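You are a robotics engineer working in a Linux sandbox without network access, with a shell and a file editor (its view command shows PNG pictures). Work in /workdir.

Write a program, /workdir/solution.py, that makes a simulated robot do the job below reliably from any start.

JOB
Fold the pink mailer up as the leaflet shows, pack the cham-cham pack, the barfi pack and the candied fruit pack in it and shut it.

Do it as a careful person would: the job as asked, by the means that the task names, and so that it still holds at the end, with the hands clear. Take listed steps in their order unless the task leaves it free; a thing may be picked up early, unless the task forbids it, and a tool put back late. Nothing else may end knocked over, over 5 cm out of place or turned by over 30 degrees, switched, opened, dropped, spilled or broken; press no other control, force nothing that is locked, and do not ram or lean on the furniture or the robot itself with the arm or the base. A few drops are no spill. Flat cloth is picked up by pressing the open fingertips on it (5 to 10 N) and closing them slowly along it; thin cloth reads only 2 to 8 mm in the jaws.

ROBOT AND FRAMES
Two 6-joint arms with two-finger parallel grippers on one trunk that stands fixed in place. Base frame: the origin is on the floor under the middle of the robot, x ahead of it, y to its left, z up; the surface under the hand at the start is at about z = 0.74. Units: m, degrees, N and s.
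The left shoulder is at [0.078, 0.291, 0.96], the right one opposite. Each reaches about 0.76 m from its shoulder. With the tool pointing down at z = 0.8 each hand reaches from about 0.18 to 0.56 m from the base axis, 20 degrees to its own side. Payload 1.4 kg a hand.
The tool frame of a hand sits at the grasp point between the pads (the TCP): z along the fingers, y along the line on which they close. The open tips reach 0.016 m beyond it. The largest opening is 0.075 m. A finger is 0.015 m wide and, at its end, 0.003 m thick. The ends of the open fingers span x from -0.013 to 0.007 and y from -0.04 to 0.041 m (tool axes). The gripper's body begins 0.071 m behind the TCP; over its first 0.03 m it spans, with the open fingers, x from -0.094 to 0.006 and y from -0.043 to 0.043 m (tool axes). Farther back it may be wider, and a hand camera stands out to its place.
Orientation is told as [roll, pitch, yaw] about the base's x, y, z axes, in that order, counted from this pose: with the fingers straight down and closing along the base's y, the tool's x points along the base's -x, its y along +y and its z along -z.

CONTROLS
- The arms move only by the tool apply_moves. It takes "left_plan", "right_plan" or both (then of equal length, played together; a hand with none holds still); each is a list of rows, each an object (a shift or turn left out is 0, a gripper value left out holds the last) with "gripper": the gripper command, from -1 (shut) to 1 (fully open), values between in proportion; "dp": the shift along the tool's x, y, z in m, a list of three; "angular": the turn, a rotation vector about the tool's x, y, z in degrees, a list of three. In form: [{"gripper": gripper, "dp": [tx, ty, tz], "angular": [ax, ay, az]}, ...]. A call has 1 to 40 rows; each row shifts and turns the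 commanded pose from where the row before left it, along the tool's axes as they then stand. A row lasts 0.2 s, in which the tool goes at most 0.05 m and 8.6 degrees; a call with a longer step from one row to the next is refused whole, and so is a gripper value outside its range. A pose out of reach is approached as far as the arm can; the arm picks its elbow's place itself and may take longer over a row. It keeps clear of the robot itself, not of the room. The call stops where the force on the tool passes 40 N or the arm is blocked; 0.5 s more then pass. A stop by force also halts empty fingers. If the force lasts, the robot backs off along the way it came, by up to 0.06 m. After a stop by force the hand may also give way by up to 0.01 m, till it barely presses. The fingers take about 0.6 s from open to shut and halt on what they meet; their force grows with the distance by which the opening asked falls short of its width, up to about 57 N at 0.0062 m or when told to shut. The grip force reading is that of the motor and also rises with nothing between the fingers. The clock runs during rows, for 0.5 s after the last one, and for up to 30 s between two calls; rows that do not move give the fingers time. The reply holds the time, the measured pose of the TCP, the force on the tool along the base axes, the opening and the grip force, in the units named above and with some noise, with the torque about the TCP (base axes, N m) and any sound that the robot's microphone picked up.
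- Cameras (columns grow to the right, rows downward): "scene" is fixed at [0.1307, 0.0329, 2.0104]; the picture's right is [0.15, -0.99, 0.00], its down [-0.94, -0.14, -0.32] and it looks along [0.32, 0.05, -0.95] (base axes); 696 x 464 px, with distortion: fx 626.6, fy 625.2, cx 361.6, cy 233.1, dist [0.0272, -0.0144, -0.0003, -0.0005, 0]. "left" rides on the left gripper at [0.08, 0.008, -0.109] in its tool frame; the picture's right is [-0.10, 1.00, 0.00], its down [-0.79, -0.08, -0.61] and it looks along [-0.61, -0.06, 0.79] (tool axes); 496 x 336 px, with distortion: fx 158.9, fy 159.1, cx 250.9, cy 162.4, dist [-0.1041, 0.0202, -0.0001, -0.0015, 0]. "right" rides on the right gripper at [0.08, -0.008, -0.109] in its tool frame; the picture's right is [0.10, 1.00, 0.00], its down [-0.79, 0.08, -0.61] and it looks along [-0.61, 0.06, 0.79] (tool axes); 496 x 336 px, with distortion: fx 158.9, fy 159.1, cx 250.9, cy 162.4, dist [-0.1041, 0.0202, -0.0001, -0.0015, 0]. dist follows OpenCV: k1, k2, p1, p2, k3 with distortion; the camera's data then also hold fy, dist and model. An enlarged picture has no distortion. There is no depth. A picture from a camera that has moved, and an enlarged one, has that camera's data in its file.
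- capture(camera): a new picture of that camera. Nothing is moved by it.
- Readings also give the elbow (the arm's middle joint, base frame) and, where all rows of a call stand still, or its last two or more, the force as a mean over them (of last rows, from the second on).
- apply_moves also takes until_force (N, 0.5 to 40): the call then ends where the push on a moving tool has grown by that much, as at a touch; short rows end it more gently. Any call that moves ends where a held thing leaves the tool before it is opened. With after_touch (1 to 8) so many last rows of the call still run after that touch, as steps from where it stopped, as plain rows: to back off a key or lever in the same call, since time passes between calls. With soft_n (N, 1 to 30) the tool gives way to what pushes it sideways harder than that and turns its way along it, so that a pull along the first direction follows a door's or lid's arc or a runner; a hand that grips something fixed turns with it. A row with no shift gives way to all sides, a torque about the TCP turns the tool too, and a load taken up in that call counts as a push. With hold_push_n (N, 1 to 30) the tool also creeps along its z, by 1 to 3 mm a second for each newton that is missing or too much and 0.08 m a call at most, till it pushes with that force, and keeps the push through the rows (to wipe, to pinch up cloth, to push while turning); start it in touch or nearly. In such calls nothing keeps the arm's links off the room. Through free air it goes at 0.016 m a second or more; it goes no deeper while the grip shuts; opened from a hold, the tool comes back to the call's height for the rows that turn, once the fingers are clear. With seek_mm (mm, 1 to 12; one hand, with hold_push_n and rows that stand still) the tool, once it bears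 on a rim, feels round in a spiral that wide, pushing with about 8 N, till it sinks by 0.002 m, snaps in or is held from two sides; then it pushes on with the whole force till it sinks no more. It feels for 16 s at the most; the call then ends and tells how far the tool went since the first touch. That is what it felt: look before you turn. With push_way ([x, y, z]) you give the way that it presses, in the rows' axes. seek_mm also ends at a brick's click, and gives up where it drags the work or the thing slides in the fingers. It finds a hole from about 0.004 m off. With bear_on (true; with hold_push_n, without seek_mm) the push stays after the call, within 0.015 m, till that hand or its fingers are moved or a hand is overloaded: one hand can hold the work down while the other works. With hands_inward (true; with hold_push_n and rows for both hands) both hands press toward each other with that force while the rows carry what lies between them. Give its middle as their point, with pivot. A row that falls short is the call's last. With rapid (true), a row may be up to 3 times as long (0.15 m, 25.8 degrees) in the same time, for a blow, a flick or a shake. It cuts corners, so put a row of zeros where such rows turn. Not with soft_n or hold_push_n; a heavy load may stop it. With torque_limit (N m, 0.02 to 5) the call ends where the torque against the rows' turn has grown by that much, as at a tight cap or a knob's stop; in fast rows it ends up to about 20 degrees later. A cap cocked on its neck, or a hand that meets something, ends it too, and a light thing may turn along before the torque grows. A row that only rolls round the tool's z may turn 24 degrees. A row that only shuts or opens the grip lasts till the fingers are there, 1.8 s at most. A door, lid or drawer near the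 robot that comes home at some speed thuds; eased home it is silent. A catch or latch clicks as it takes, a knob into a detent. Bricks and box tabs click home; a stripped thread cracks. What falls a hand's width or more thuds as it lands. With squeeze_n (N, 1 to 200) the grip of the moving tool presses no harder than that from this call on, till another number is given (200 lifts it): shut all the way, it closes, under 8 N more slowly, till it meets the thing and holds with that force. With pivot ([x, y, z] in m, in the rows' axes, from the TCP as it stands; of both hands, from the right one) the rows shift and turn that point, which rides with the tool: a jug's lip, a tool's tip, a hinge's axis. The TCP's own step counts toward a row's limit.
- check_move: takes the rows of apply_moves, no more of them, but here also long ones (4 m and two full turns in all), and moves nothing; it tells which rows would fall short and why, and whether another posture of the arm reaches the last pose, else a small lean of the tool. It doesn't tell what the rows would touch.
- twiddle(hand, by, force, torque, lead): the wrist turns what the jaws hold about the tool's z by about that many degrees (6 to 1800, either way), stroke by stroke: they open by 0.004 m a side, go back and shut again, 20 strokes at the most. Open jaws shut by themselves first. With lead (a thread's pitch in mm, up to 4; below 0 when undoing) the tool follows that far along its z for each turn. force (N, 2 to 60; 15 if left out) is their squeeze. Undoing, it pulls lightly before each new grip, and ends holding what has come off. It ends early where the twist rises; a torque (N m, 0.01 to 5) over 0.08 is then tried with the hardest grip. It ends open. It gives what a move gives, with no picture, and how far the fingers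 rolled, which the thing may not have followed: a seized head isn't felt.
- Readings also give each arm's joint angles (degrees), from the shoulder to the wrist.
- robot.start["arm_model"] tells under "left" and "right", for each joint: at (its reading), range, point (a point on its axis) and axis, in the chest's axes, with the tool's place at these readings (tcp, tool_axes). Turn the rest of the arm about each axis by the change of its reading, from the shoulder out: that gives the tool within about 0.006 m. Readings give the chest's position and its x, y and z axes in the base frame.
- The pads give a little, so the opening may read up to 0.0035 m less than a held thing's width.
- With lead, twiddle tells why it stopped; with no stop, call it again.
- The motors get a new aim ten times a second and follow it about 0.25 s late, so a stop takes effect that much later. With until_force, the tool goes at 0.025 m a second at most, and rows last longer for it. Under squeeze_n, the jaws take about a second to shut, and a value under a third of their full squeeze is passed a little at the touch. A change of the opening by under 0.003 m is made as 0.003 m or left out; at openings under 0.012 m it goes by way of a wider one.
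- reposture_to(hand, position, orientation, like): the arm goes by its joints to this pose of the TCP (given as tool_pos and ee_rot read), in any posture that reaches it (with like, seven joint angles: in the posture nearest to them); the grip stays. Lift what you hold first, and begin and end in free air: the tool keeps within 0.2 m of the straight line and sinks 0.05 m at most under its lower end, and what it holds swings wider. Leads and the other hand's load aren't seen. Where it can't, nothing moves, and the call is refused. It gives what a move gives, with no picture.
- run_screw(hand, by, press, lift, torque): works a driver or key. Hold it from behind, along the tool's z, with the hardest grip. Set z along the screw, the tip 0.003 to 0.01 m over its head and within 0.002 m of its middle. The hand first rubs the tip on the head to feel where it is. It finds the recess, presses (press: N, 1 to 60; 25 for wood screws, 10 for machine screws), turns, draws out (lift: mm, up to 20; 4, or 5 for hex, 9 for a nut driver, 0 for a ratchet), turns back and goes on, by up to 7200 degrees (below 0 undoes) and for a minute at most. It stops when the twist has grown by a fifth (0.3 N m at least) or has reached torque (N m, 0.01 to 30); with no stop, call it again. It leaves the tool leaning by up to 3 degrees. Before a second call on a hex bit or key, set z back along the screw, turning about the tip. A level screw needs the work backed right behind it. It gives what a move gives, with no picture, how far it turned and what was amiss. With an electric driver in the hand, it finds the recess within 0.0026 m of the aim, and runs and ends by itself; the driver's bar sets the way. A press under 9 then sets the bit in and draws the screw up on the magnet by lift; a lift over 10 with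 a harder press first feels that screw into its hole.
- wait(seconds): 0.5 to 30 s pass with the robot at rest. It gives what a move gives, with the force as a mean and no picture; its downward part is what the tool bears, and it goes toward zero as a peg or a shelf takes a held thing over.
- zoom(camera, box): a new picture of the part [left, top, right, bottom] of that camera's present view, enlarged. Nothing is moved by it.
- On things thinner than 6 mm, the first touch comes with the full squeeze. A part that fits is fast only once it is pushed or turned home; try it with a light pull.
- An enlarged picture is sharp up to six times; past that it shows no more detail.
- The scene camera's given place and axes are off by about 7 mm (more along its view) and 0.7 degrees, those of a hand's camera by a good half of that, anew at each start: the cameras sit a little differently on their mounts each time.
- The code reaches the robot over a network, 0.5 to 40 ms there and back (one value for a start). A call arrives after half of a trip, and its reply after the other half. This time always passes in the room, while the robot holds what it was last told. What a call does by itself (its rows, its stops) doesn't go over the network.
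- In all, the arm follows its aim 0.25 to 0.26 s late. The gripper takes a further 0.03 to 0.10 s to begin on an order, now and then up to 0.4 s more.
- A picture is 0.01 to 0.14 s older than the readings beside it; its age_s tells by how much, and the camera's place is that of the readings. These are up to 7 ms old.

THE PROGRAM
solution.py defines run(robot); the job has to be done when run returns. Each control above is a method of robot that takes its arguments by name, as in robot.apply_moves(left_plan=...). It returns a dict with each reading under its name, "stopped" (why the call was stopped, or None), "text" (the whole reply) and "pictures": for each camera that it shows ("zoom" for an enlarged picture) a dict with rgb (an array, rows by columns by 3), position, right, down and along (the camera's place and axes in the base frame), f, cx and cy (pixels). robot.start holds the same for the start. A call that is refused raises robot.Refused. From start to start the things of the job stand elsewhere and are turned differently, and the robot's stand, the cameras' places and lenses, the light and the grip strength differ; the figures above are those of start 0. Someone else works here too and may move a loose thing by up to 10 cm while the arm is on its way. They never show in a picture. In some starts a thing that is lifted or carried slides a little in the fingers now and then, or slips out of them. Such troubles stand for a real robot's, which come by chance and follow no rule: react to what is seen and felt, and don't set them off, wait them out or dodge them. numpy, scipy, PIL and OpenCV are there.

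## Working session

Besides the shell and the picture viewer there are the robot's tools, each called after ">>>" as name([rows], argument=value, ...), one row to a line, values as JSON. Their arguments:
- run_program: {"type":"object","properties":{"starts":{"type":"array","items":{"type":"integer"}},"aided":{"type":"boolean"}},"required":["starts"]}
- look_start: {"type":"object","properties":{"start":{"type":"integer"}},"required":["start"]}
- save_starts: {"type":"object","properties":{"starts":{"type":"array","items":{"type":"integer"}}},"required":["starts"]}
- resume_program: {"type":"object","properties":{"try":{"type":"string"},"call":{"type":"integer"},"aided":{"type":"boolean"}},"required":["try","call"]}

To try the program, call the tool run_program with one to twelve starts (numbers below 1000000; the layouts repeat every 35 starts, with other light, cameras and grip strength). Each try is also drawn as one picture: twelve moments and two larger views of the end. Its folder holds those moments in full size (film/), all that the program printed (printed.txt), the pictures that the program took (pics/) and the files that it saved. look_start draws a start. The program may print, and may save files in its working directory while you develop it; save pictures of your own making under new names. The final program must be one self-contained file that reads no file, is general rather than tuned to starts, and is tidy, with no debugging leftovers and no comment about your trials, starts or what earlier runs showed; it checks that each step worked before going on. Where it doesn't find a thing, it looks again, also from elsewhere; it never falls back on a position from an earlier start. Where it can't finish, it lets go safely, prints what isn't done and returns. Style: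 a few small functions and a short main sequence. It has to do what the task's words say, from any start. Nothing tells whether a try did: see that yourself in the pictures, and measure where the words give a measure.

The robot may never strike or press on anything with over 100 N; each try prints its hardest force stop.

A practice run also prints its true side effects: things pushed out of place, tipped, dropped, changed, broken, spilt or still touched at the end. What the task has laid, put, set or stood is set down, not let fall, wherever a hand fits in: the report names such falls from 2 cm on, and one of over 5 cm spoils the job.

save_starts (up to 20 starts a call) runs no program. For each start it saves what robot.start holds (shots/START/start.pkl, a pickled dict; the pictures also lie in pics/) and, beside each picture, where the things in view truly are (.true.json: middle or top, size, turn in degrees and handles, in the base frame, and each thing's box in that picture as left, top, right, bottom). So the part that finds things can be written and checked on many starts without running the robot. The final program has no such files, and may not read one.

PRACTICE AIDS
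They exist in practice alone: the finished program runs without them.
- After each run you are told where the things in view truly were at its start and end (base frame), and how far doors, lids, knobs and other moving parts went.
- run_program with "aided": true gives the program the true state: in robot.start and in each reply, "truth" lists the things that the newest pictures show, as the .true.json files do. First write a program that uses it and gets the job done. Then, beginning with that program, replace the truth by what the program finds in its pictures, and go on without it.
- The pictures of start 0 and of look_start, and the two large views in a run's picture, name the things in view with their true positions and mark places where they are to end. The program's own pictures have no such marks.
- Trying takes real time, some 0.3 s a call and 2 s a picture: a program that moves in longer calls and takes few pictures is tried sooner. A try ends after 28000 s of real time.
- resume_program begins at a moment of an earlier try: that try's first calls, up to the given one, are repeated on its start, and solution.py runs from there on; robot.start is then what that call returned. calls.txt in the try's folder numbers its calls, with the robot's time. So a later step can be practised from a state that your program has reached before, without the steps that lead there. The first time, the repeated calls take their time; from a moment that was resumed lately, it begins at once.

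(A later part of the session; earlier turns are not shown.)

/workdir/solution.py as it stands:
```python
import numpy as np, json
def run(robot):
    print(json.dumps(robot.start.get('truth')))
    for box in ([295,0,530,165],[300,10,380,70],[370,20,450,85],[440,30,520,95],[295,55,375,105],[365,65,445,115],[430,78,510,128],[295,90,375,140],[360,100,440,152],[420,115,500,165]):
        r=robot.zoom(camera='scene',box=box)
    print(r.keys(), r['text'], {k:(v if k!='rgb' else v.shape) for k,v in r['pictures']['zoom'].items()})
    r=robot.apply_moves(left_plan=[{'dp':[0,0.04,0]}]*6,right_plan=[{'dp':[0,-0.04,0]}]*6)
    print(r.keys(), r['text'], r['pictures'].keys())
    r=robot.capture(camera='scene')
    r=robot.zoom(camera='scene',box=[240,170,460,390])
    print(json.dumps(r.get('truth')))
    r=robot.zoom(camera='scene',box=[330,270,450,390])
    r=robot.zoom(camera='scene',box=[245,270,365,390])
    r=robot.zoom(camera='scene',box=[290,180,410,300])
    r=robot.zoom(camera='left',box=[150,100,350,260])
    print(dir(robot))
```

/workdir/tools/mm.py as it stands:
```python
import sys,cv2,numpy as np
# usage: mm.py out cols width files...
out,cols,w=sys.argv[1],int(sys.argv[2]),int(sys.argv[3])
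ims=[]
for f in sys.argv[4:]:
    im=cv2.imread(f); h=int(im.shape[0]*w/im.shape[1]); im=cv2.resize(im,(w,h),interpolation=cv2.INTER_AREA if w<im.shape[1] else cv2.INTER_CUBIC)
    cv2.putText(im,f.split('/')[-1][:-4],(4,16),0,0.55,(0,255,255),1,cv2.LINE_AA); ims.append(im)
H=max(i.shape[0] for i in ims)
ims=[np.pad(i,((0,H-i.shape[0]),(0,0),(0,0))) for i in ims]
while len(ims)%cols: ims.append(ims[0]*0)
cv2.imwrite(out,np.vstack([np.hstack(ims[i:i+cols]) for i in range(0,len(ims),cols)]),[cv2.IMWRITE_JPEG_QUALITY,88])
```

View /workdir/view/a.jpg

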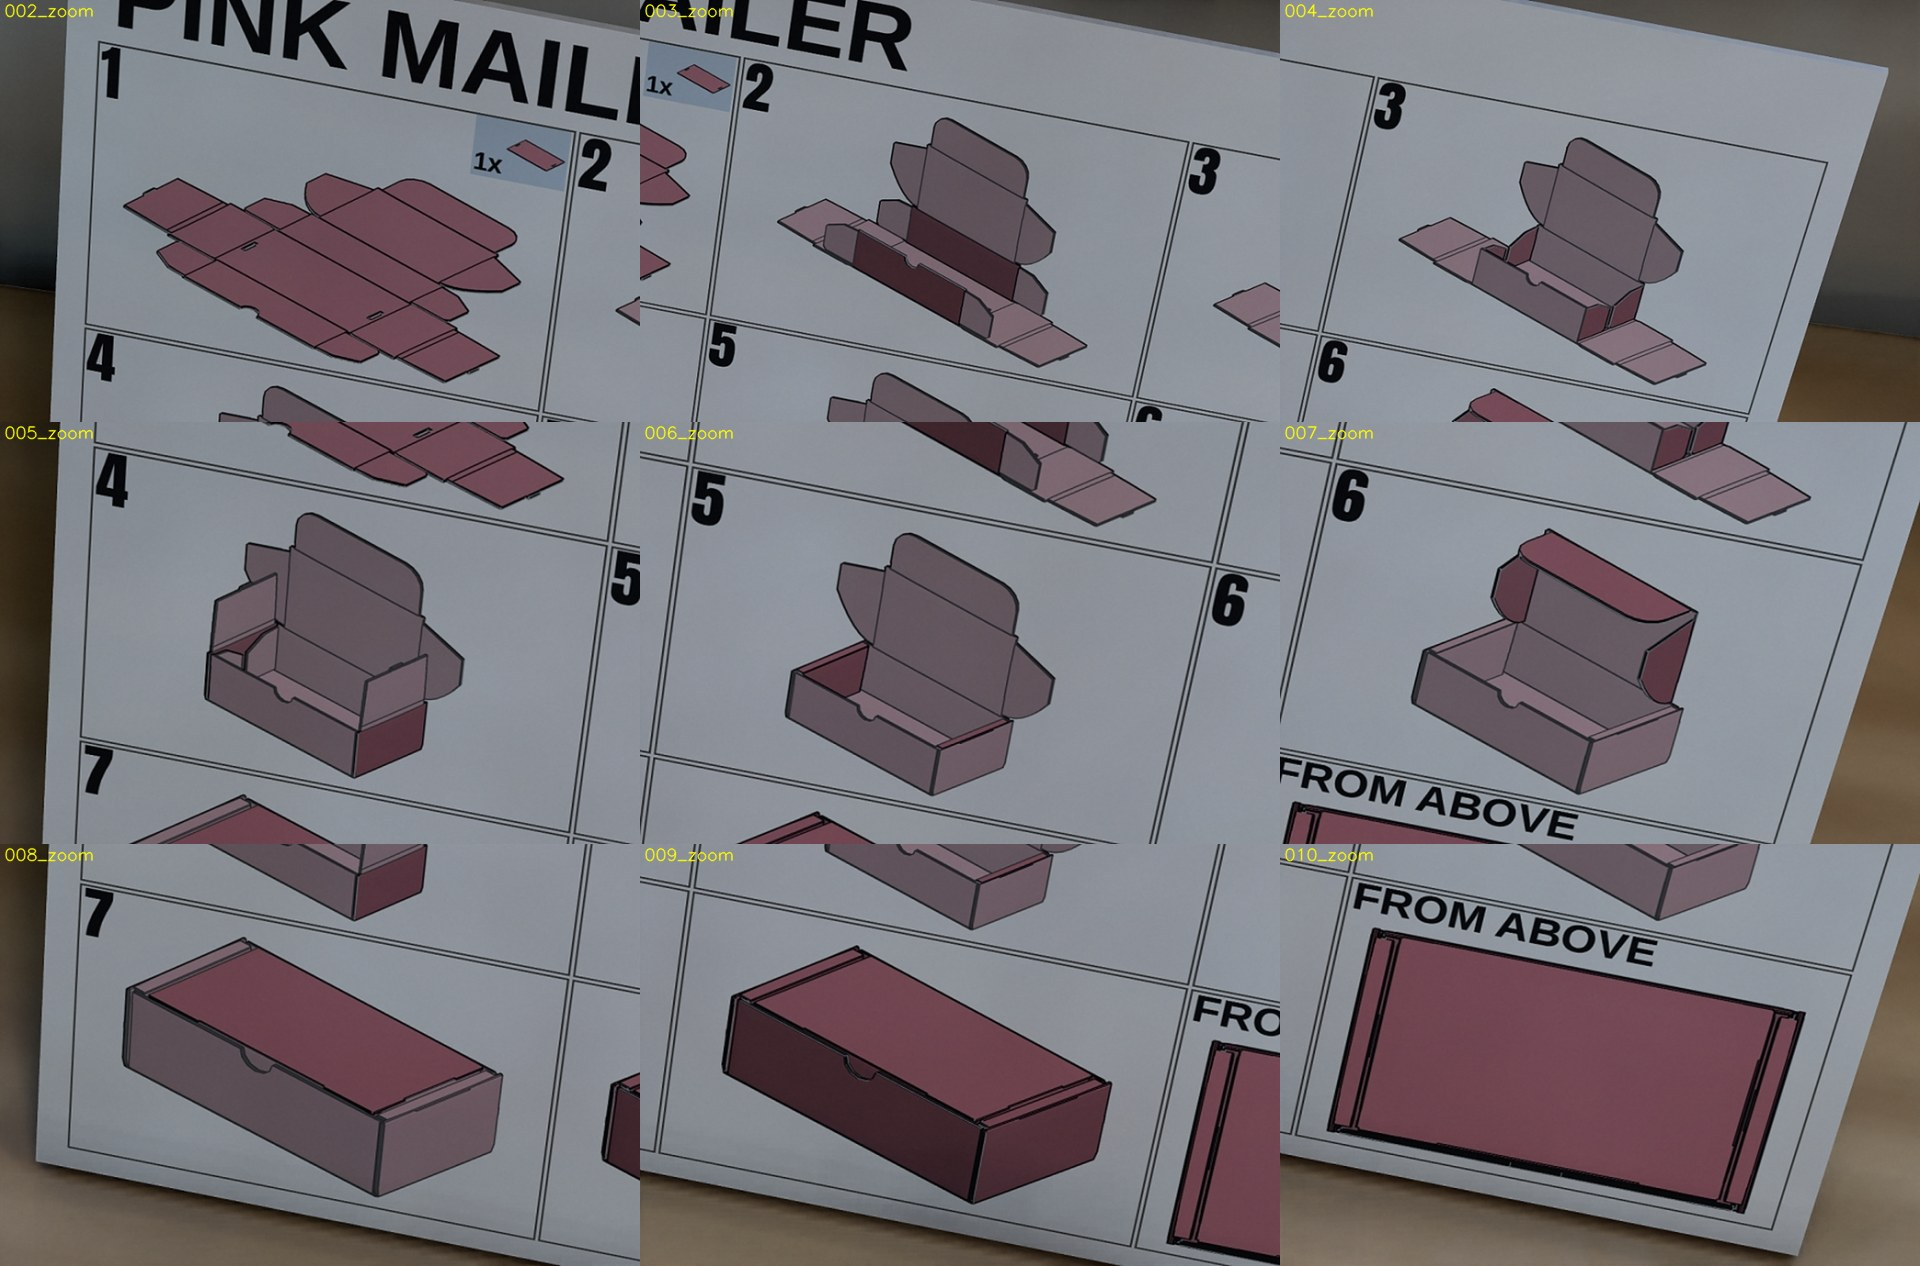

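View /workdir/view/b.jpg

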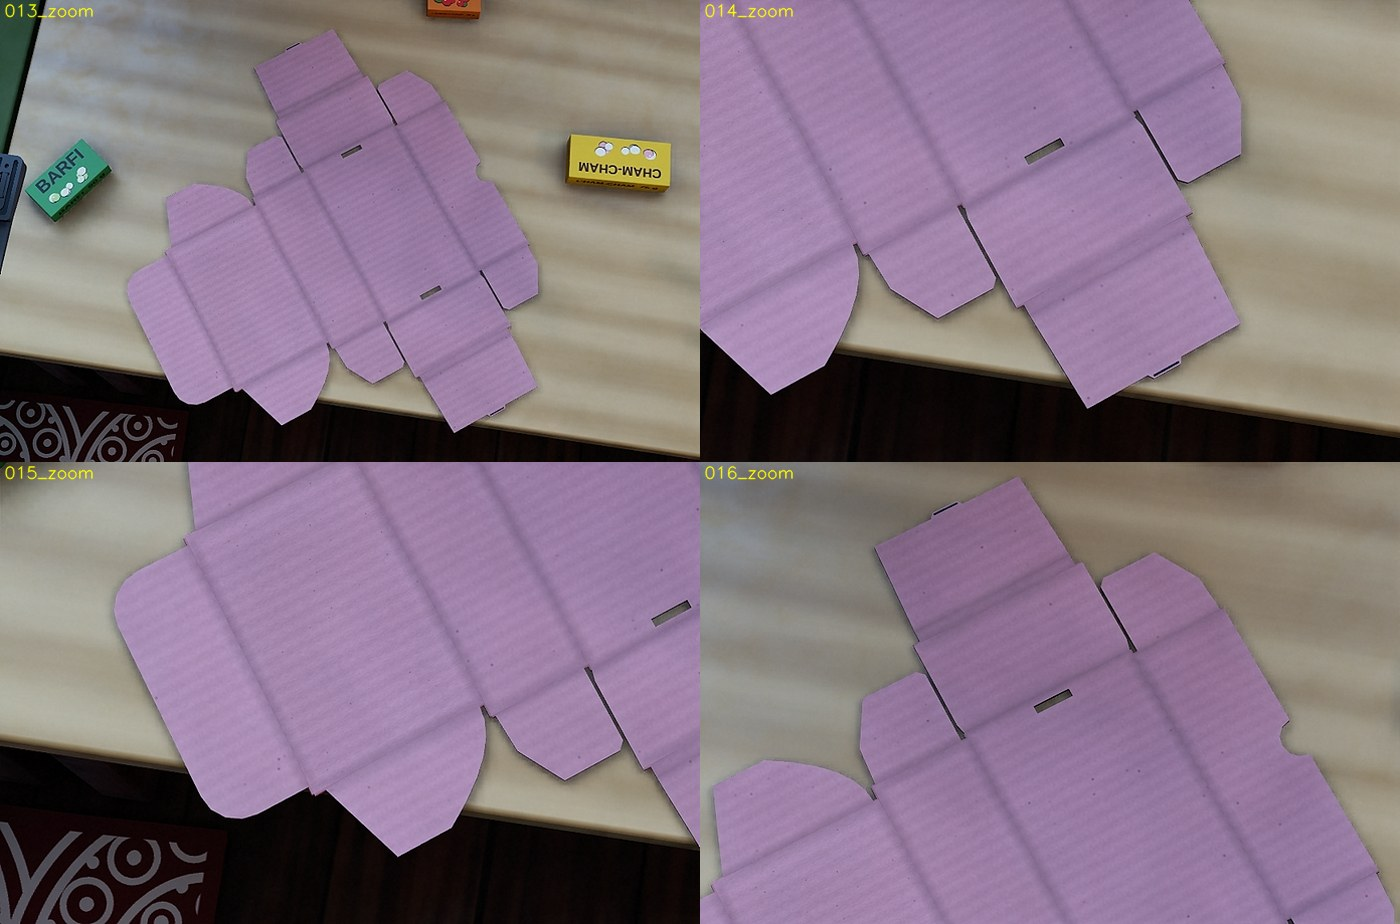

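```bash
cd /workdir; cat > tools/geo.py <<'E'
import json,numpy as np,collections
D=collections.defaultdict(list)
for s in range(35):
    T={}
    for c in ['scene','left','right']:
        for t in json.load(open(f'shots/{s}/pics/000_{c}.true.json'))['things']: T[t['name']]=t
    m=T['pink mailer']; a=np.radians(m['yaw']); R=np.array([[np.cos(a),np.sin(a),0],[-np.sin(a),np.cos(a),0],[0,0,1]])
    o=np.array(m['centre'])*[1,1,0]+[0,0,.74]
    for n,t in T.items():
        if 'mailer' in n and n!='pink mailer':
            for k in ('centre','pivot','top'):
                if k in t: D[n,k].append(R@(np.array(t[k])-o)*1000)
            if 'handles' in t: D[n,'h'].append(R@(np.array(t['handles'][0])-o)*1000)
            if 'axis' in t: D[n,'axis'].append(R@np.array(t['axis']))
for k in sorted(D): print(k,np.round(np.mean(D[k],0),1),len(D[k]),np.round(np.std(D[k],0),1))
E
python3 tools/geo.py
cat > tools/rect.py <<'E'
import json,numpy as np,cv2
def proj(c,P):
    d=P-np.array(c['position']); x=d@np.array(c['right']);y=d@np.array(c['down']);z=d@np.array(c['along'])
    return np.stack([c['cx']+c['f']*x/z,c['cy']+c['f']*y/z],-1)
c=json.load(open('runs/003_start0/pics/013_zoom.json')); im=cv2.imread('runs/003_start0/pics/013_zoom.png'); print(c)
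a=np.radians(37); u=np.array([np.cos(a),np.sin(a),0]);v=np.array([-np.sin(a),np.cos(a),0])
X,Y=np.meshgrid(np.arange(-230,230,1/3),np.arange(290,-140,-1/3))
P=np.array([.466,.049,.743])+X[...,None]*u/1000+Y[...,None]*v/1000
m=proj(c,P).astype(np.float32)
o=cv2.remap(im,m[...,0],m[...,1],cv2.INTER_CUBIC)
cv2.imwrite('view/rect.png',o)
E
python3 tools/rect.py
```

```text
('pink mailer back wall', 'axis') [ 1. -0.  0.] 17 [0. 0. 0.]
('pink mailer back wall', 'centre') [ 0.3 80.5  1. ] 17 [0.4 0.3 0. ]
('pink mailer back wall', 'pivot') [ 0.1 51.4  1. ] 17 [0.4 0.4 0. ]
('pink mailer front wall', 'axis') [-1.  0.  0.] 25 [0. 0. 0.]
('pink mailer front wall', 'centre') [ -0.1 -80.1   1. ] 25 [0.6 0.3 0. ]
('pink mailer front wall', 'pivot') [ -0.1 -51.5   1. ] 25 [0.6 0.3 0. ]
('pink mailer inside', 'top') [0.1 4.1 3. ] 35 [0.5 0.3 0. ]
('pink mailer left back ear', 'axis') [0. 1. 0.] 22 [0. 0. 0.]
('pink mailer left back ear', 'centre') [-107.3   79.     1. ] 22 [0.5 0.7 0. ]
('pink mailer left back ear', 'h') [-124.4   75.4    1. ] 22 [0.4 0.8 0. ]
('pink mailer left back ear', 'pivot') [-84.8  81.3   1. ] 22 [0.4 0.5 0. ]
('pink mailer left front ear', 'axis') [0. 1. 0.] 30 [0. 0. 0.]
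('pink mailer left front ear', 'centre') [-107.5  -78.9    1. ] 30 [0.6 0.6 0. ]
('pink mailer left front ear', 'h') [-124.5  -75.1    1. ] 30 [0.6 0.8 0. ]
('pink mailer left front ear', 'pivot') [-85.  -81.1   1. ] 30 [0.6 0.6 0. ]
('pink mailer left inner wall', 'axis') [0. 1. 0.] 26 [0. 0. 0.]
('pink mailer left inner wall', 'centre') [-1.813e+02  1.000e-01  1.000e+00] 26 [0.3 0.9 0. ]
('pink mailer left inner wall', 'h') [-2.023e+02  1.000e-01  1.000e+00] 26 [0.4 1.1 0. ]
('pink mailer left inner wall', 'pivot') [-153.2    0.2    1. ] 26 [0.4 0.9 0. ]
('pink mailer left lid wing', 'axis') [0. 1. 0.] 12 [0. 0. 0.]
('pink mailer left lid wing', 'centre') [-97.8 159.8   1. ] 12 [0.8 0.6 0. ]
('pink mailer left lid wing', 'h') [-117.8  170.3    1. ] 12 [1.  0.9 0. ]
('pink mailer left lid wing', 'pivot') [-76.8 157.9   1. ] 12 [0.9 0.6 0. ]
('pink mailer left outer wall', 'axis') [0. 1. 0.] 32 [0. 0. 0.]
('pink mailer left outer wall', 'centre') [-1.176e+02  1.000e-01  1.000e+00] 32 [0.4 0.7 0. ]
('pink mailer left outer wall', 'pivot') [-88.4   0.2   1. ] 32 [0.4 0.6 0. ]
('pink mailer left wall top', 'axis') [0. 1. 0.] 30 [0. 0. 0.]
('pink mailer left wall top', 'centre') [-149.9    0.2    1. ] 30 [0.4 0.8 0. ]
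('pink mailer left wall top', 'pivot') [-146.4    0.2    1. ] 30 [0.5 0.8 0. ]
('pink mailer lid', 'axis') [ 1. -0.  0.] 6 [0. 0. 0.]
('pink mailer lid', 'centre') [  0.3 159.6   1. ] 6 [0.9 0.3 0. ]
('pink mailer lid', 'pivot') [ -0.  109.5   1. ] 6 [0.8 0.4 0. ]
('pink mailer right back ear', 'axis') [ 0. -1.  0.] 10 [0. 0. 0.]
('pink mailer right back ear', 'centre') [107.3  79.2   1. ] 10 [0.6 0.5 0. ]
('pink mailer right back ear', 'h') [124.5  75.3   1. ] 10 [0.6 0.5 0. ]
('pink mailer right back ear', 'pivot') [84.8 81.5  1. ] 10 [0.5 0.5 0. ]
('pink mailer right front ear', 'axis') [-0. -1.  0.] 23 [0. 0. 0.]
('pink mailer right front ear', 'centre') [107.4 -79.    1. ] 23 [0.6 0.6 0. ]
('pink mailer right front ear', 'h') [124.5 -75.2   1. ] 23 [0.6 0.6 0. ]
('pink mailer right front ear', 'pivot') [ 84.9 -81.2   1. ] 23 [0.5 0.6 0. ]
('pink mailer right inner wall', 'axis') [ 0. -1.  0.] 17 [0. 0. 0.]
('pink mailer right inner wall', 'centre') [1.813e+02 1.000e-01 1.000e+00] 17 [0.5 0.6 0. ]
('pink mailer right inner wall', 'h') [2.021e+02 2.000e-01 1.000e+00] 17 [0.4 0.8 0. ]
('pink mailer right inner wall', 'pivot') [153.1   0.    1. ] 17 [0.4 0.6 0. ]
('pink mailer right lid wing', 'axis') [ 0. -1.  0.] 7 [0. 0. 0.]
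('pink mailer right lid wing', 'centre') [ 97.7 159.9   1. ] 7 [0.8 0.5 0. ]
('pink mailer right lid wing', 'h') [117.5 170.4   1. ] 7 [0.7 0.7 0. ]
('pink mailer right lid wing', 'pivot') [ 76.6 157.8   1. ] 7 [0.9 0.4 0. ]
('pink mailer right outer wall', 'axis') [ 0. -1.  0.] 20 [0. 0. 0.]
('pink mailer right outer wall', 'centre') [1.176e+02 1.000e-01 1.000e+00] 20 [0.4 0.7 0. ]
('pink mailer right outer wall', 'pivot') [88.3  0.   1. ] 20 [0.3 0.5 0. ]
('pink mailer right wall top', 'axis') [ 0. -1.  0.] 21 [0. 0. 0.]
('pink mailer right wall top', 'centre') [1.5e+02 1.0e-01 1.0e+00] 21 [0.4 0.7 0. ]
('pink mailer right wall top', 'pivot') [146.4   0.2   1. ] 21 [0.4 0.7 0. ]
('pink mailer tuck flap', 'axis') [ 1. -0.  0.] 6 [0. 0. 0.]
('pink mailer tuck flap', 'centre') [  0.5 234.6   1. ] 6 [1.3 0.3 0. ]
('pink mailer tuck flap', 'h') [1.000e-01 2.524e+02 1.000e+00] 6 [1.3 0.4 0. ]
('pink mailer tuck flap', 'pivot') [  0.3 209.    1. ] 6 [1.1 0.5 0. ]
{'position': [0.1307, 0.0329, 2.0104], 'right': [0.148, -0.989, 0.0], 'down': [-0.9371, -0.1402, -0.3196], 'along': [0.3161, 0.0473, -0.9475], 'f': 1307.6, 'cx': 371.9, 'cy': 131.9, 'age_s': 0.046}
```

View /workdir/view/rect.png

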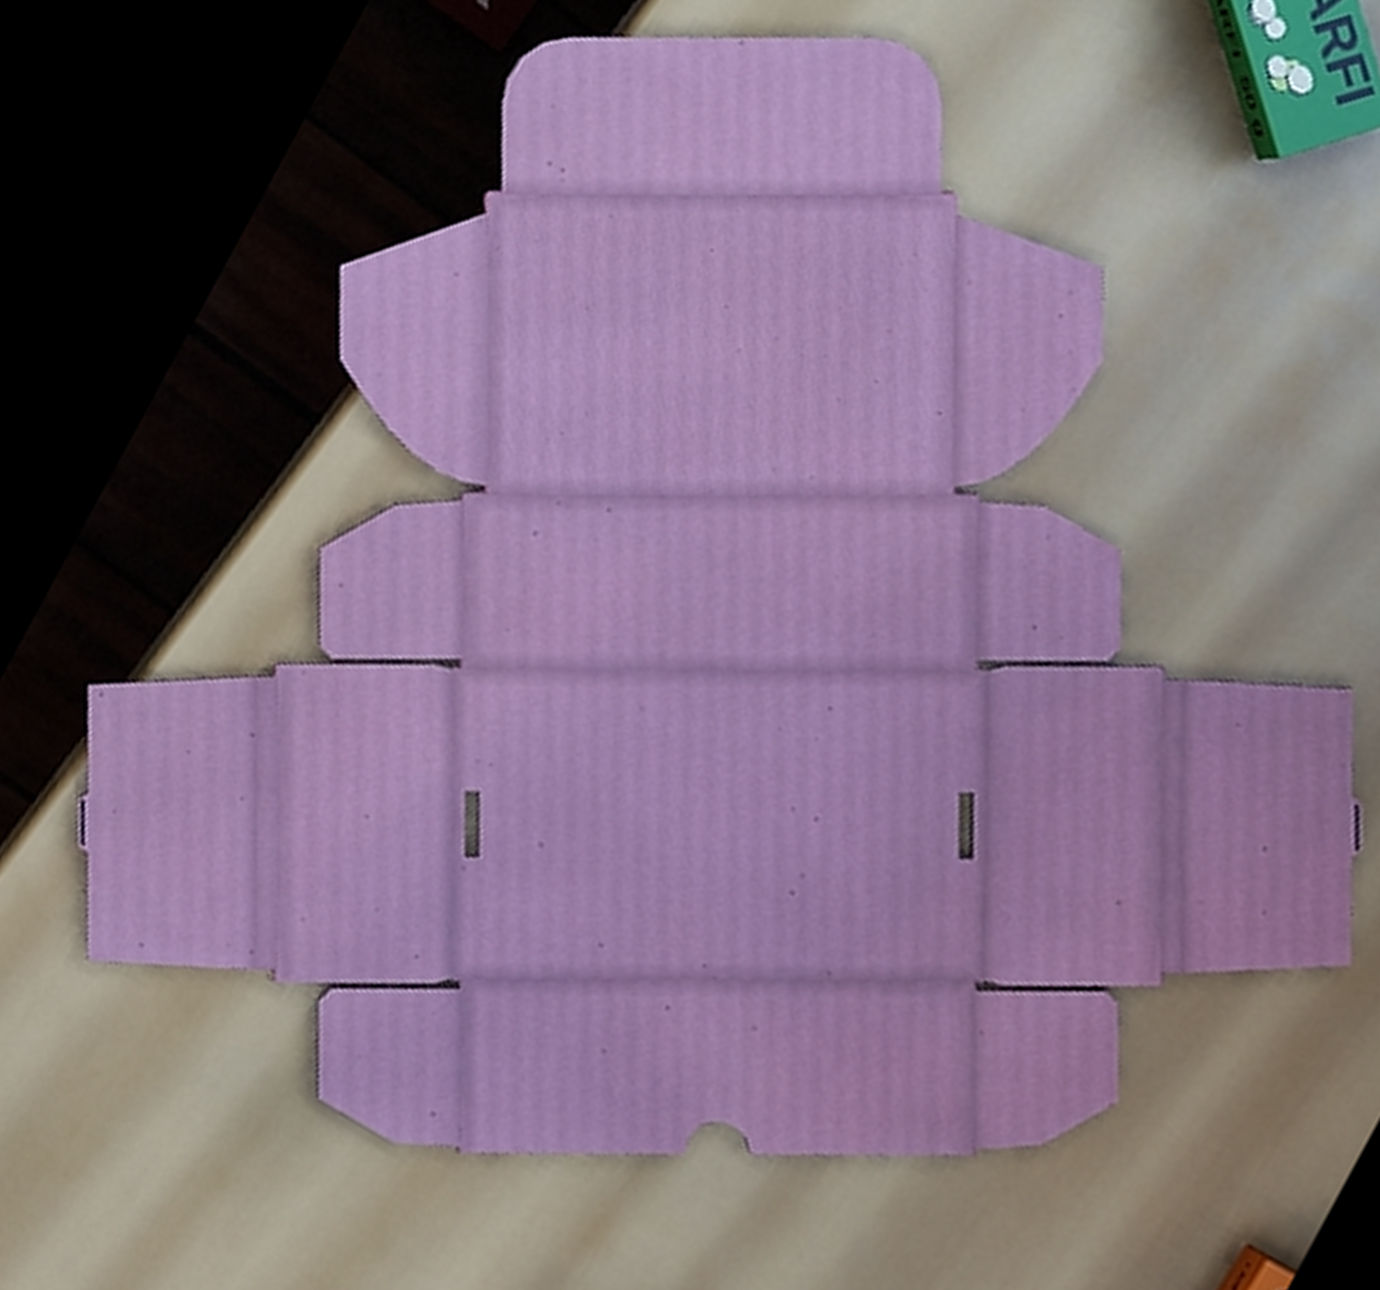

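```bash
mkdir -p /workdir/dev; cd /workdir; cat > dev/lib0.py <<'E'
import numpy as np, json, cv2, pickle
from scipy.spatial.transform import Rotation as Rot, Slerp
np.set_printoptions(precision=4,suppress=True,linewidth=200)
R0=np.diag([-1.,1,-1])
def rpy(r,p,y): return Rot.from_euler('xyz',[r,p,y],degrees=True).as_matrix()@R0
def torpy(R): return Rot.from_matrix(R@R0).as_euler('xyz',degrees=True)
def rv(v): return Rot.from_rotvec(np.radians(v)).as_matrix()
def rlog(R): return np.degrees(Rot.from_matrix(R).as_rotvec())
class Bot:
    def __init__(s,robot):
        s.r=robot; s.last=robot.start; s.cmd={}; s.truth={}; s.n=0
        for h in('left','right'): s.cmd[h]=s.meas(h)
        s.note(robot.start)
    def note(s,r):
        for t in r.get('truth') or []: s.truth[t['name'].replace('pink mailer ','')]=t
        if 'left_tool_pos' in r: s.last=r
        return r
    def meas(s,h): return np.array(s.last[h+'_tool_pos']),rpy(*s.last[h+'_ee_rot'])
    def rows(s,h,wps,step,ang):
        p,R=s.cmd[h]; out=[]
        for (q,Q,g,n) in wps:
            w=rlog(R.T@Q); d=(q-p)/n
            for i in range(n):
                row={'dp':(R.T@d).tolist(),'angular':(w/n).tolist()}
                if g is not None: row['gripper']=g
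                out.append(row); R=R@rv(w/n)
            p,R=q,Q
        return out,(p,R)
    def go(s,left=None,right=None,step=0.03,ang=8,hold=0,**kw):
        W={}
        for h,w in(('left',left),('right',right)):
            if w is None: continue
            if not isinstance(w,list): w=[w]
            p,R=s.cmd[h]; L=[]
            for x in w:
                q=p if x[0] is None else np.array(x[0],float); Q=R if x[1] is None else x[1]; g=x[2] if len(x)>2 else None
                n=max(1,int(np.ceil(max(np.linalg.norm(q-p)/step,np.linalg.norm(rlog(R.T@Q))/ang))))
                L.append([q,Q,g,n]); p,R=q,Q
            W[h]=L
        if len(W)==2:
            for a,b in zip(W['left'],W['right']): a[3]=b[3]=max(a[3],b[3])
        plans={}
        for h in W:
            rows,end=s.rows(h,W[h],step,ang); plans[h]=rows+[{}]*hold; s.cmd[h]=end
        N=len(next(iter(plans.values())))
        for i in range(0,N,40):
            r=s.note(s.r.apply_moves(**{h+'_plan':v[i:i+40] for h,v in plans.items()},**kw))
            if r['stopped']:
                print('STOP',r['stopped'])
                for h in W: s.cmd[h]=s.meas(h)
                break
        return r
    def show(s,h,tag=''):
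        p,R=s.meas(h); c,C=s.cmd[h]
        print(tag,h[0],'t',s.last['clock'],'p',p,'err',np.round((p-c)*1000,1),'rerr',np.round(rlog(R@C.T),1),'F',s.last[h+'_ft_force'],'w',s.last[h+'_gripper_width'],'q',s.last[h+'_joint angles'])
    def zoom_at(s,P,rad):
        c=s.r.start['pictures']['scene'] if not hasattr(s,'scene') else s.scene
        d=np.array(P)-c['position']; z=d@c['along']; u=c['cx']+c['f']*(d@c['right'])/z; v=c['cy']+c['f']*(d@c['down'])/z; k=rad*c['f']/z
        box=[max(0,u-1.5*k),max(0,v-k),min(696,u+1.5*k),min(464,v+k)]
        return s.note(s.r.zoom(camera='scene',box=[int(b) for b in box]))
E
cat > dev/e1.py <<'E'
def run(robot):
    b=Bot(robot)
    b.go(left=([.25,.4,1.0],rpy(0,0,0)),right=([.42,-.15,.85],rpy(0,0,0)))
    b.show('right'); 
    for i in range(3):
        b.go(right=(None,None)); b.show('right','zero')
    for d in ([.02,0,0],[-.02,0,0],[0,.02,0],[0,-.02,0],[0,0,.02],[0,0,-.02],[.003,0,0],[.003,0,0],[.003,0,0],[-.003,0,0],[-.003,0,0],[-.003,0,0]):
        b.go(right=(b.cmd['right'][0]+d,None)); b.show('right',str(d))
    for yaw,g in((0,1),(0,-1),(45,0),(90,1),(90,-1)):
        b.go(right=([.42,-.15,.85],rpy(0,0,yaw),g),hold=4); b.show('right',str(yaw))
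        b.zoom_at([.42,-.15,.9],.1)
    b.go(right=([.42,-.15,.85],rpy(0,0,0),-1))
    b.go(left=([.40,.15,.85],rpy(-60,0,0)@rv([0,0,0]),1))
    b.show('left')
    robot.capture(camera='left');robot.capture(camera='right')
    b.go(right=([.42,-.15,.85],rpy(0,0,0),1),hold=3);robot.capture(camera='right')
    b.go(left=([.3,.3,.9],rpy(0,0,0),1))
    b.go(right=([.41,-.018,.80],rpy(0,0,0),-1),hold=3)
    for z in np.arange(.775,.725,-.004):
        b.go(right=([.41,-.018,z],None),hold=2); b.show('right',f'{z:.3f}')
    r=b.zoom_at([.41,0,.78],.1)
    robot.capture(camera='right')
    for z in np.arange(.73,.78,.008):
        b.go(right=([.41,-.018,z],None),hold=2); b.show('right',f'{z:.3f}')
    r=b.go(right=([.41,-.018,.72],None),until_force=4,step=.004); print(r['text'])
    for i in range(2):
        b.go(right=(None,None)); b.show('right','zero')
    b.go(right=([.41,-.018,.85],None)); b.show('right')
E
cat dev/lib0.py dev/e1.py > solution.py
```

```text
(no output)
```

>>> run_program(starts=[34], aided=true)

```text
start 34: the program ran to its end; ended at 63 s after 60 calls; force stops 0; side effects: none; picture: runs/004_start34/film.png
truly, at the start (base frame, m): pink mailer middle [0.412, -0.018, 0.741], turned -97.0 degrees; cham-cham pack middle [0.368, -0.308, 0.752], turned -166.0 degrees; pink mailer inside top [0.416, -0.018, 0.743], turned -97.0 degrees; barfi pack middle [0.47, 0.261, 0.75], turned 16.0 degrees; candied fruit pack middle [0.538, -0.327, 0.75], turned 36.0 degrees; pink mailer left front ear middle [0.347, 0.099, 0.741], turned to -0.0 degrees (shut 90.0, open 0.0); pink mailer front wall middle [0.333, -0.007, 0.741], turned to 0.0 degrees (shut 90.0, open 0.0); pink mailer left outer wall middle [0.427, 0.099, 0.741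], turned to -0.0 degrees (shut 90.0, open 0.0); pink mailer left wall top middle [0.431, 0.131, 0.741], turned to -0.0 degrees (shut 90.0, open 0.0); pink mailer left inner wall middle [0.435, 0.162, 0.741], turned to -0.0 degrees (shut 90.0, open 0.0); pink mailer right front ear middle [0.321, -0.114, 0.741], turned to -0.0 degrees (shut 90.0, open 0.0); pink mailer left back ear middle [0.504, 0.079, 0.741], turned to 0.0 degrees (shut 90.0, open 0.0); pink mailer right inner wall middle [0.39, -0.197, 0.741], turned to -0.0 degrees (shut 90.0, open 0.0); pink mailer right wall top middle [0.394, -0.166, 0.741], turned to -0.0 degrees (shut 90.0, open 0.0); pink mailer right outer wall middle [0.398, -0.134, 0.741], turned to -0.0 degrees (shut 90.0, open 0.0); pink mailer back wall middle [0.492, -0.028, 0.741], turned to -0.0 degrees (shut 90.0, open 0.0)
truly, at the end (base frame, m): pink mailer middle [0.412, -0.018, 0.741], turned -97.0 degrees; cham-cham pack middle [0.368, -0.308, 0.752], turned -166.0 degrees; pink mailer inside top [0.416, -0.018, 0.743], turned -97.0 degrees; barfi pack middle [0.47, 0.261, 0.75], turned 16.0 degrees; candied fruit pack middle [0.538, -0.327, 0.75], turned 36.0 degrees; pink mailer front wall middle [0.333, -0.007, 0.742], turned to 0.0 degrees (shut 90.0, open 0.0); pink mailer back wall middle [0.492, -0.028, 0.742], turned to 0.0 degrees (shut 90.0, open 0.0); pink mailer right outer wall middle [0.398, -0.134, 0.742], turned to 0.0 degrees (shut 90.0, open 0.0); pink mailer right front ear middle [0.321, -0.114, 0.742], turned to 0.0 degrees (shut 90.0, open 0.0); pink mailer left outer wall middle [0.427, 0.099, 0.742], turned to 0.0 degrees (shut 90.0, open 0.0); pink mailer right back ear middle [0.477, -0.134,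 0.742], turned to 0.0 degrees (shut 90.0, open 0.0); pink mailer left front ear middle [0.347, 0.099, 0.742], turned to -0.0 degrees (shut 90.0, open 0.0); pink mailer right wall top middle [0.394, -0.166, 0.742], turned to -0.0 degrees (shut 90.0, open 0.0); pink mailer left back ear middle [0.504, 0.079, 0.742], turned to 0.0 degrees (shut 90.0, open 0.0); pink mailer left wall top middle [0.431, 0.131, 0.742], turned to -0.0 degrees (shut 90.0, open 0.0); pink mailer lid middle [0.571, -0.038, 0.741], turned to -0.0 degrees (shut 90.0, open 0.0)
truly, parts that move: pink mailer left front ear turns from 90 (shut) to 0 (open) degrees: -0 at the start, -0 to -0 on the way, -0 at the end; pink mailer front wall turns from 90 (shut) to 0 (open) degrees: 0 at the start, 0 to 0 on the way, 0 at the end; pink mailer left outer wall turns from 90 (shut) to 0 (open) degrees: -0 at the start, -0 to -0 on the way, 0 at the end; pink mailer left wall top turns from 90 (shut) to 0 (open) degrees: -0 at the start, -0 to -0 on the way, -0 at the end; pink mailer left inner wall turns from 90 (shut) to 0 (open) degrees: -0 at the start, -0 to -0 on the way, -0 at the end; pink mailer right front ear turns from 90 (shut) to 0 (open) degrees: -0 at the start, -0 to -0 on the way, 0 at the end; pink mailer left back ear turns from 90 (shut) to 0 (open) degrees: 0 at the start, 0 to 0 on the way, 0 at the end; pink mailer right inner wall turns from 90 (shut) to 0 (open) degrees: -0 at the start, -0 to -0 on the way, -0 at the end
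.1, 0.0, 64.9, 54.5, 89.7, 35.4]
0.738 r t 53.0 p [ 0.4116 -0.0166  0.7602] err [ 1.6  1.4 22.2] rerr [ 0.6 -0.3  0.1] F [-0.5, -2.6, 8.0] w 0.0 q [35.5, 60.1, 0.0, 64.8, 54.5, 89.7, 35.4]
0.746 r t 54.1 p [ 0.4117 -0.0168  0.7606] err [ 1.7  1.2 14.6] rerr [ 0.6 -0.3  0.1] F [-1.2, -1.5, 4.0] w 0.0 q [35.5, 60.0, 0.0, 64.8, 54.6, 89.7, 35.4]
0.754 r t 55.2 p [ 0.4118 -0.0174  0.7611] err [1.8 0.6 7.1] rerr [ 0.6 -0.3  0. ] F [-0.9, -0.6, 2.7] w 0.0 q [35.4, 60.0, 0.0, 64.8, 54.7, 89.7, 35.4]
0.762 r t 56.4 p [ 0.4113 -0.0178  0.762 ] err [1.3 0.2 0. ] rerr [ 0.6 -0.2  0.1] F [1.5, -0.4, 1.0] w 0.0 q [35.4, 59.9, 0.0, 64.8, 54.8, 89.7, 35.4]
0.770 r t 57.5 p [ 0.4069 -0.0209  0.7632] err [-3.1 -2.9 -6.8] rerr [-0.2  0.9  0. ] F [0.7, 0.1, -0.7] w 0.0 q [35.4, 59.9, 0.0, 64.8, 56.2, 89.7, 35.3]
0.778 r t 58.6 p [ 0.4048 -0.0226  0.7671] err [ -5.2  -4.6 -10.9] rerr [-0.7  1.5  0. ] F [0.3, -0.4, -0.1] w 0.0 q [35.4, 59.6, 0.0, 64.4, 57.6, 89.7, 35.3]
STOP stopped in row 8 (right hand): the force on the tool changed by as much as was asked; the commanded pose now lies on the row's line, as far along as the tool got
clock: 60.6
left_tool_pos: [0.3038, 0.3001, 0.8998]
left_ee_rot: [-0.4, -0.3, 0.0]
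left_ft_force: [0.2, 1.1, -0.3]
left_torque: [0.03, -0.01, -0.01]
left_gripper_width: 0.075
left_grip_force: 0.1
left_joint angles: [-0.3, 6.1, 0.0, 116.6, 57.0, 89.6, -0.3]
left_elbow: [0.1079, 0.3, 1.2219]
right_tool_pos: [0.4112, -0.0175, 0.763]
right_ee_rot: [0.4, 0.1, 0.1]
right_ft_force: [0.5, 1.5, -0.5]
right_torque: [0.0, 0.01, 0.01]
right_gripper_width: 0.0
right_grip_force: 36.2
right_joint angles: [35.4, 60.1, 0.0, 64.3, 55.5, 89.7, 35.4]
right_elbow: [0.2632, -0.1558, 1.0921]
right joints allow a turn about the tool's z of: [80.0, -160.0]
chest position: [0.0001, -0.0001, 0.9599]
chest axes: [[1.0, 0.0, 0.0], [0.0, 1.0, 0.0], [0.0, 0.0, 1.0]]
stopped in row 8 (right hand): the force on the tool changed by as much as was asked; the commanded pose now lies on the row's line, as far along as the tool got
zero r t 61.4 p [ 0.4096 -0.0187  0.7627] err [-1.6 -1.2 -0.3] rerr [-0.3  0.3  0. ] F [0.2, 0.3, 0.1] w 0.0 q [35.4, 60.1, 0.0, 64.3, 55.9, 89.7, 35.4]
zero r t 62.1 p [ 0.4096 -0.0187  0.7628] err [-1.6 -1.2 -0.2] rerr [-0.3  0.3  0. ] F [-0.1, -0.7, -0.1] w 0.0 q [35.4, 60.1, 0.0, 64.3, 55.9, 89.7, 35.4]
 r t 63.2 p [ 0.4067 -0.0215  0.8421] err [-3.3 -3.5 -7.9] rerr [-0.9  1.2  0. ] F [-3.7, -2.7, -2.1] w 0.0 q [35.4, 54.6, 0.0, 56.3, 70.5, 89.7, 35.3]
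```

```bash
cd /workdir; head -48 runs/004_start34/printed.txt; ls runs/004_start34/pics/*.png; python3 tools/mm.py view/a.jpg 3 600 $(ls runs/004_start34/pics/*.png | tail -n +4)
```

```text
 r t 3.0 p [ 0.4163 -0.148   0.8539] err [-3.7  2.   3.9] rerr [ 0.1  0.4 -0.1] F [-3.2, -1.1, -0.6] w 0.075 q [20.7, 39.3, 0.0, 80.7, 60.4, 89.8, 20.8]
zero r t 3.7 p [ 0.4165 -0.1479  0.854 ] err [-3.5  2.1  4. ] rerr [ 0.1  0.3 -0.1] F [-3.5, -0.7, 0.8] w 0.075 q [20.7, 39.3, 0.0, 80.6, 60.3, 89.8, 20.8]
zero r t 4.4 p [ 0.4166 -0.1479  0.854 ] err [-3.4  2.1  4. ] rerr [ 0.1  0.3 -0.1] F [-2.9, -0.5, -0.3] w 0.075 q [20.7, 39.3, 0.0, 80.6, 60.3, 89.8, 20.8]
zero r t 5.1 p [ 0.4166 -0.148   0.854 ] err [-3.4  2.   4. ] rerr [ 0.1  0.3 -0.1] F [-2.3, -1.0, 0.2] w 0.075 q [20.7, 39.3, 0.0, 80.6, 60.3, 89.8, 20.8]
[0.02, 0, 0] r t 5.8 p [ 0.4384 -0.1485  0.853 ] err [-1.6  1.5  3. ] rerr [ 0.3 -0.1 -0.2] F [-3.5, -0.8, 0.9] w 0.075 q [19.6, 43.6, 0.0, 73.4, 62.8, 89.8, 19.8]
[-0.02, 0, 0] r t 6.6 p [ 0.4191 -0.1524  0.8419] err [-0.9 -2.4 -8.1] rerr [-0.2  1.3 -0.2] F [3.9, 2.1, -0.6] w 0.075 q [20.0, 41.3, 0.0, 80.2, 59.7, 89.8, 20.2]
[0, 0.02, 0] r t 7.3 p [ 0.4193 -0.1312  0.8487] err [-0.7 -1.2 -1.3] rerr [0.3 0.  0.1] F [-2.1, -0.3, 0.0] w 0.075 q [22.6, 41.4, 0.0, 78.3, 60.3, 89.8, 22.5]
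[0, -0.02, 0] r t 8.0 p [ 0.4175 -0.1465  0.8428] err [-2.5  3.5 -7.2] rerr [-0.2  1.1  0. ] F [0.9, 1.3, 0.0] w 0.075 q [20.8, 41.3, 0.0, 80.1, 59.7, 89.8, 20.8]
[0, 0, 0.02] r t 8.8 p [ 0.4159 -0.1474  0.8619] err [-4.1  2.6 -8.1] rerr [-0.2  1.2 -0.1] F [0.2, 0.3, -0.7] w 0.075 q [20.8, 39.7, 0.0, 78.3, 63.3, 89.8, 20.8]
[0, 0, -0.02] r t 9.5 p [ 0.4202 -0.1463  0.853 ] err [0.2 3.7 3. ] rerr [ 0.3 -0.3 -0.1] F [1.7, 0.4, -0.4] w 0.075 q [20.7, 39.7, 0.0, 80.1, 59.9, 89.8, 20.8]
[0.003, 0, 0] r t 10.2 p [ 0.4202 -0.1469  0.8526] err [-2.8  3.1  2.6] rerr [ 0.3 -0.1 -0.1] F [-4.4, -1.1, -1.6] w 0.075 q [20.7, 39.8, 0.0, 80.0, 60.0, 89.8, 20.7]
[0.003, 0, 0] r t 10.9 p [ 0.4242 -0.1468  0.8527] err [-1.8  3.2  2.7] rerr [ 0.4 -0.4 -0.1] F [-3.2, -1.3, -0.5] w 0.075 q [20.5, 40.4, 0.0, 79.0, 60.1, 89.8, 20.6]
[0.003, 0, 0] r t 11.7 p [ 0.4273 -0.1468  0.8531] err [-1.7  3.2  3.1] rerr [ 0.4 -0.4 -0.1] F [-3.2, -0.3, -1.1] w 0.075 q [20.3, 41.0, 0.0, 77.8, 60.7, 89.8, 20.4]
[-0.003, 0, 0] r t 12.4 p [ 0.4263 -0.1467  0.8523] err [0.3 3.3 2.3] rerr [ 0.3 -0.3 -0.1] F [2.2, 0.6, 0.8] w 0.075 q [20.4, 40.9, 0.0, 78.2, 60.5, 89.8, 20.5]
[-0.003, 0, 0] r t 13.1 p [ 0.421  -0.1483  0.8478] err [-2.   1.7 -2.2] rerr [0.  0.6 0. ] F [3.4, 1.5, 0.3] w 0.075 q [20.5, 40.9, 0.0, 79.4, 60.2, 89.8, 20.5]
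[-0.003, 0, 0] r t 13.8 p [ 0.4178 -0.1495  0.8449] err [-2.2  0.5 -5.1] rerr [-0.1  0.9  0. ] F [4.3, 2.0, -1.1] w 0.075 q [20.4, 40.7, 0.0, 80.5, 59.7, 89.8, 20.5]
0 r t 15.3 p [ 0.4172 -0.1493  0.845 ] err [-2.8  0.7 -5. ] rerr [-0.1  1.   0. ] F [3.1, 1.2, -0.2] w 0.075 q [20.5, 40.7, 0.0, 80.6, 59.7, 89.8, 20.5]
0 r t 17.3 p [ 0.4176 -0.1492  0.8447] err [-2.4  0.8 -5.3] rerr [-0.1  0.8  0. ] F [2.6, 0.8, 0.4] w 0.0 q [20.5, 40.5, 0.0, 80.8, 59.4, 89.9, 20.5]
45 r t 19.9 p [ 0.4213 -0.1514  0.8484] err [ 1.3 -1.4 -1.6] rerr [-0.1  0.4 -0.7] F [1.9, 0.1, 0.0] w 0.0381 q [24.5, 40.6, 0.0, 79.8, 60.0, 89.9, -19.8]
90 r t 22.4 p [ 0.4184 -0.1518  0.8453] err [-1.6 -1.8 -4.7] rerr [-0.3  0.8 -0.9] F [1.6, 0.5, -0.5] w 0.075 q [28.1, 35.9, 0.0, 88.4, 56.6, 89.9, -61.0]
90 r t 24.4 p [ 0.4194 -0.1511  0.8452] err [-0.6 -1.1 -4.8] rerr [-0.2  0.7 -0.4] F [2.7, 0.1, -1.3] w 0.0 q [28.1, 35.9, 0.0, 88.4, 56.4, 89.9, -61.5]
 l t 30.0 p [0.3968 0.1549 0.85  ] err [-3.2  4.9  0. ] rerr [0.9 0.  0.2] F [-1.7, 2.0, 1.5] w 0.075 q [0.4, 38.1, 0.0, 104.6, 36.4, 30.9, 1.2]
0.775 r t 37.2 p [ 0.4129 -0.0163  0.7827] err [2.9 1.7 7.7] rerr [ 0.8 -0.6  0.1] F [-0.9, -1.0, 0.9] w 0.0 q [35.4, 57.9, 0.0, 63.6, 57.5, 89.7, 35.4]
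0.771 r t 38.3 p [ 0.4125 -0.0168  0.7786] err [2.5 1.2 7.6] rerr [ 0.7 -0.4  0.1] F [0.2, -0.4, 1.0] w 0.0 q [35.4, 58.4, 0.0, 63.6, 57.3, 89.7, 35.4]
0.767 r t 39.5 p [ 0.4128 -0.0165  0.776 ] err [2.8 1.5 9. ] rerr [ 0.8 -0.5  0.1] F [-0.3, -0.2, 0.3] w 0.0 q [35.4, 58.6, 0.0, 64.0, 56.6, 89.7, 35.4]
0.763 r t 40.6 p [ 0.4126 -0.0163  0.771 ] err [2.6 1.7 8. ] rerr [ 0.7 -0.5  0.1] F [1.1, -0.8, 0.4] w 0.0 q [35.5, 59.1, 0.0, 64.1, 56.0, 89.7, 35.4]
0.759 r t 41.7 p [ 0.4126 -0.0167  0.7673] err [2.6 1.3 8.3] rerr [ 0.7 -0.5  0.1] F [0.5, 0.2, 0.8] w 0.0 q [35.5, 59.4, 0.0, 64.5, 55.4, 89.7, 35.4]
0.755 r t 42.8 p [ 0.4122 -0.0167  0.763 ] err [2.2 1.3 8. ] rerr [ 0.7 -0.5  0.1] F [0.0, 0.7, 1.7] w 0.0 q [35.5, 59.7, 0.0, 64.9, 54.6, 89.7, 35.4]
0.751 r t 43.9 p [ 0.4116 -0.0168  0.7609] err [1.6 1.2 9.9] rerr [ 0.6 -0.3  0.1] F [-1.2, -0.5, 3.8] w 0.0 q [35.5, 60.0, 0.0, 64.9, 54.6, 89.7, 35.4]
0.747 r t 45.1 p [ 0.4117 -0.0168  0.7607] err [ 1.7  1.2 13.7] rerr [ 0.6 -0.3  0.1] F [-2.2, -1.7, 4.0] w 0.0 q [35.5, 60.0, 0.0, 64.9, 54.5, 89.7, 35.4]
0.743 r t 46.2 p [ 0.4116 -0.0166  0.7605] err [ 1.6  1.4 17.5] rerr [ 0.6 -0.3  0.1] F [-1.3, -1.6, 7.0] w 0.0 q [35.5, 60.0, 0.0, 64.9, 54.5, 89.7, 35.4]
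0.739 r t 47.3 p [ 0.4115 -0.0168  0.7604] err [ 1.5  1.2 21.4] rerr [ 0.6 -0.3  0.1] F [-1.2, -1.8, 7.0] w 0.0 q [35.5, 60.0, 0.0, 64.9, 54.5, 89.7, 35.4]
0.735 r t 48.4 p [ 0.4116 -0.0169  0.7601] err [ 1.6  1.1 25.1] rerr [ 0.6 -0.3  0. ] F [-3.0, -2.4, 8.4] w 0.0 q [35.5, 60.1, 0.0, 64.9, 54.5, 89.7, 35.4]
0.731 r t 49.6 p [ 0.4115 -0.0168  0.7599] err [ 1.5  1.2 28.9] rerr [ 0.6 -0.3  0.1] F [-1.5, -1.9, 9.5] w 0.0 q [35.5, 60.1, 0.0, 64.9, 54.4, 89.7, 35.4]
0.727 r t 50.7 p [ 0.4114 -0.0169  0.7598] err [ 1.4  1.1 32.8] rerr [ 0.6 -0.3  0.1] F [-3.5, -3.8, 10.2] w 0.0 q [35.5, 60.1, 0.0, 64.9, 54.4, 89.7, 35.4]
0.730 r t 51.9 p [ 0.4117 -0.0173  0.7599] err [ 1.7  0.7 29.9] rerr [ 0.6 -0.3  0. ] F [-2.6, -1.3, 10.0] w 0.0 q [35.4, 60.1, 0.0, 64.9, 54.5, 89.7, 35.4]
0.738 r t 53.0 p [ 0.4116 -0.0166  0.7602] err [ 1.6  1.4 22.2] rerr [ 0.6 -0.3  0.1] F [-0.5, -2.6, 8.0] w 0.0 q [35.5, 60.1, 0.0, 64.8, 54.5, 89.7, 35.4]
0.746 r t 54.1 p [ 0.4117 -0.0168  0.7606] err [ 1.7  1.2 14.6] rerr [ 0.6 -0.3  0.1] F [-1.2, -1.5, 4.0] w 0.0 q [35.5, 60.0, 0.0, 64.8, 54.6, 89.7, 35.4]
0.754 r t 55.2 p [ 0.4118 -0.0174  0.7611] err [1.8 0.6 7.1] rerr [ 0.6 -0.3  0. ] F [-0.9, -0.6, 2.7] w 0.0 q [35.4, 60.0, 0.0, 64.8, 54.7, 89.7, 35.4]
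0.762 r t 56.4 p [ 0.4113 -0.0178  0.762 ] err [1.3 0.2 0. ] rerr [ 0.6 -0.2  0.1] F [1.5, -0.4, 1.0] w 0.0 q [35.4, 59.9, 0.0, 64.8, 54.8, 89.7, 35.4]
0.770 r t 57.5 p [ 0.4069 -0.0209  0.7632] err [-3.1 -2.9 -6.8] rerr [-0.2  0.9  0. ] F [0.7, 0.1, -0.7] w 0.0 q [35.4, 59.9, 0.0, 64.8, 56.2, 89.7, 35.3]
0.778 r t 58.6 p [ 0.4048 -0.0226  0.7671] err [ -5.2  -4.6 -10.9] rerr [-0.7  1.5  0. ] F [0.3, -0.4, -0.1] w 0.0 q [35.4, 59.6, 0.0, 64.4, 57.6, 89.7, 35.3]
STOP stopped in row 8 (right hand): the force on the tool changed by as much as was asked; the commanded pose now lies on the row's line, as far along as the tool got
clock: 60.6
left_tool_pos: [0.3038, 0.3001, 0.8998]
left_ee_rot: [-0.4, -0.3, 0.0]
left_ft_force: [0.2, 1.1, -0.3]
left_torque: [0.03, -0.01, -0.01]
runs/004_start34/pics/000_left.png
runs/004_start34/pics/000_right.png
runs/004_start34/pics/000_scene.png
runs/004_start34/pics/021_zoom.png
runs/004_start34/pics/023_zoom.png
runs/004_start34/pics/025_zoom.png
runs/004_start34/pics/028_zoom.png
runs/004_start34/pics/030_zoom.png
runs/004_start34/pics/034_left.png
runs/004_start34/pics/035_right.png
runs/004_start34/pics/037_right.png
runs/004_start34/pics/056_zoom.png
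runs/004_start34/pics/057_right.png
```

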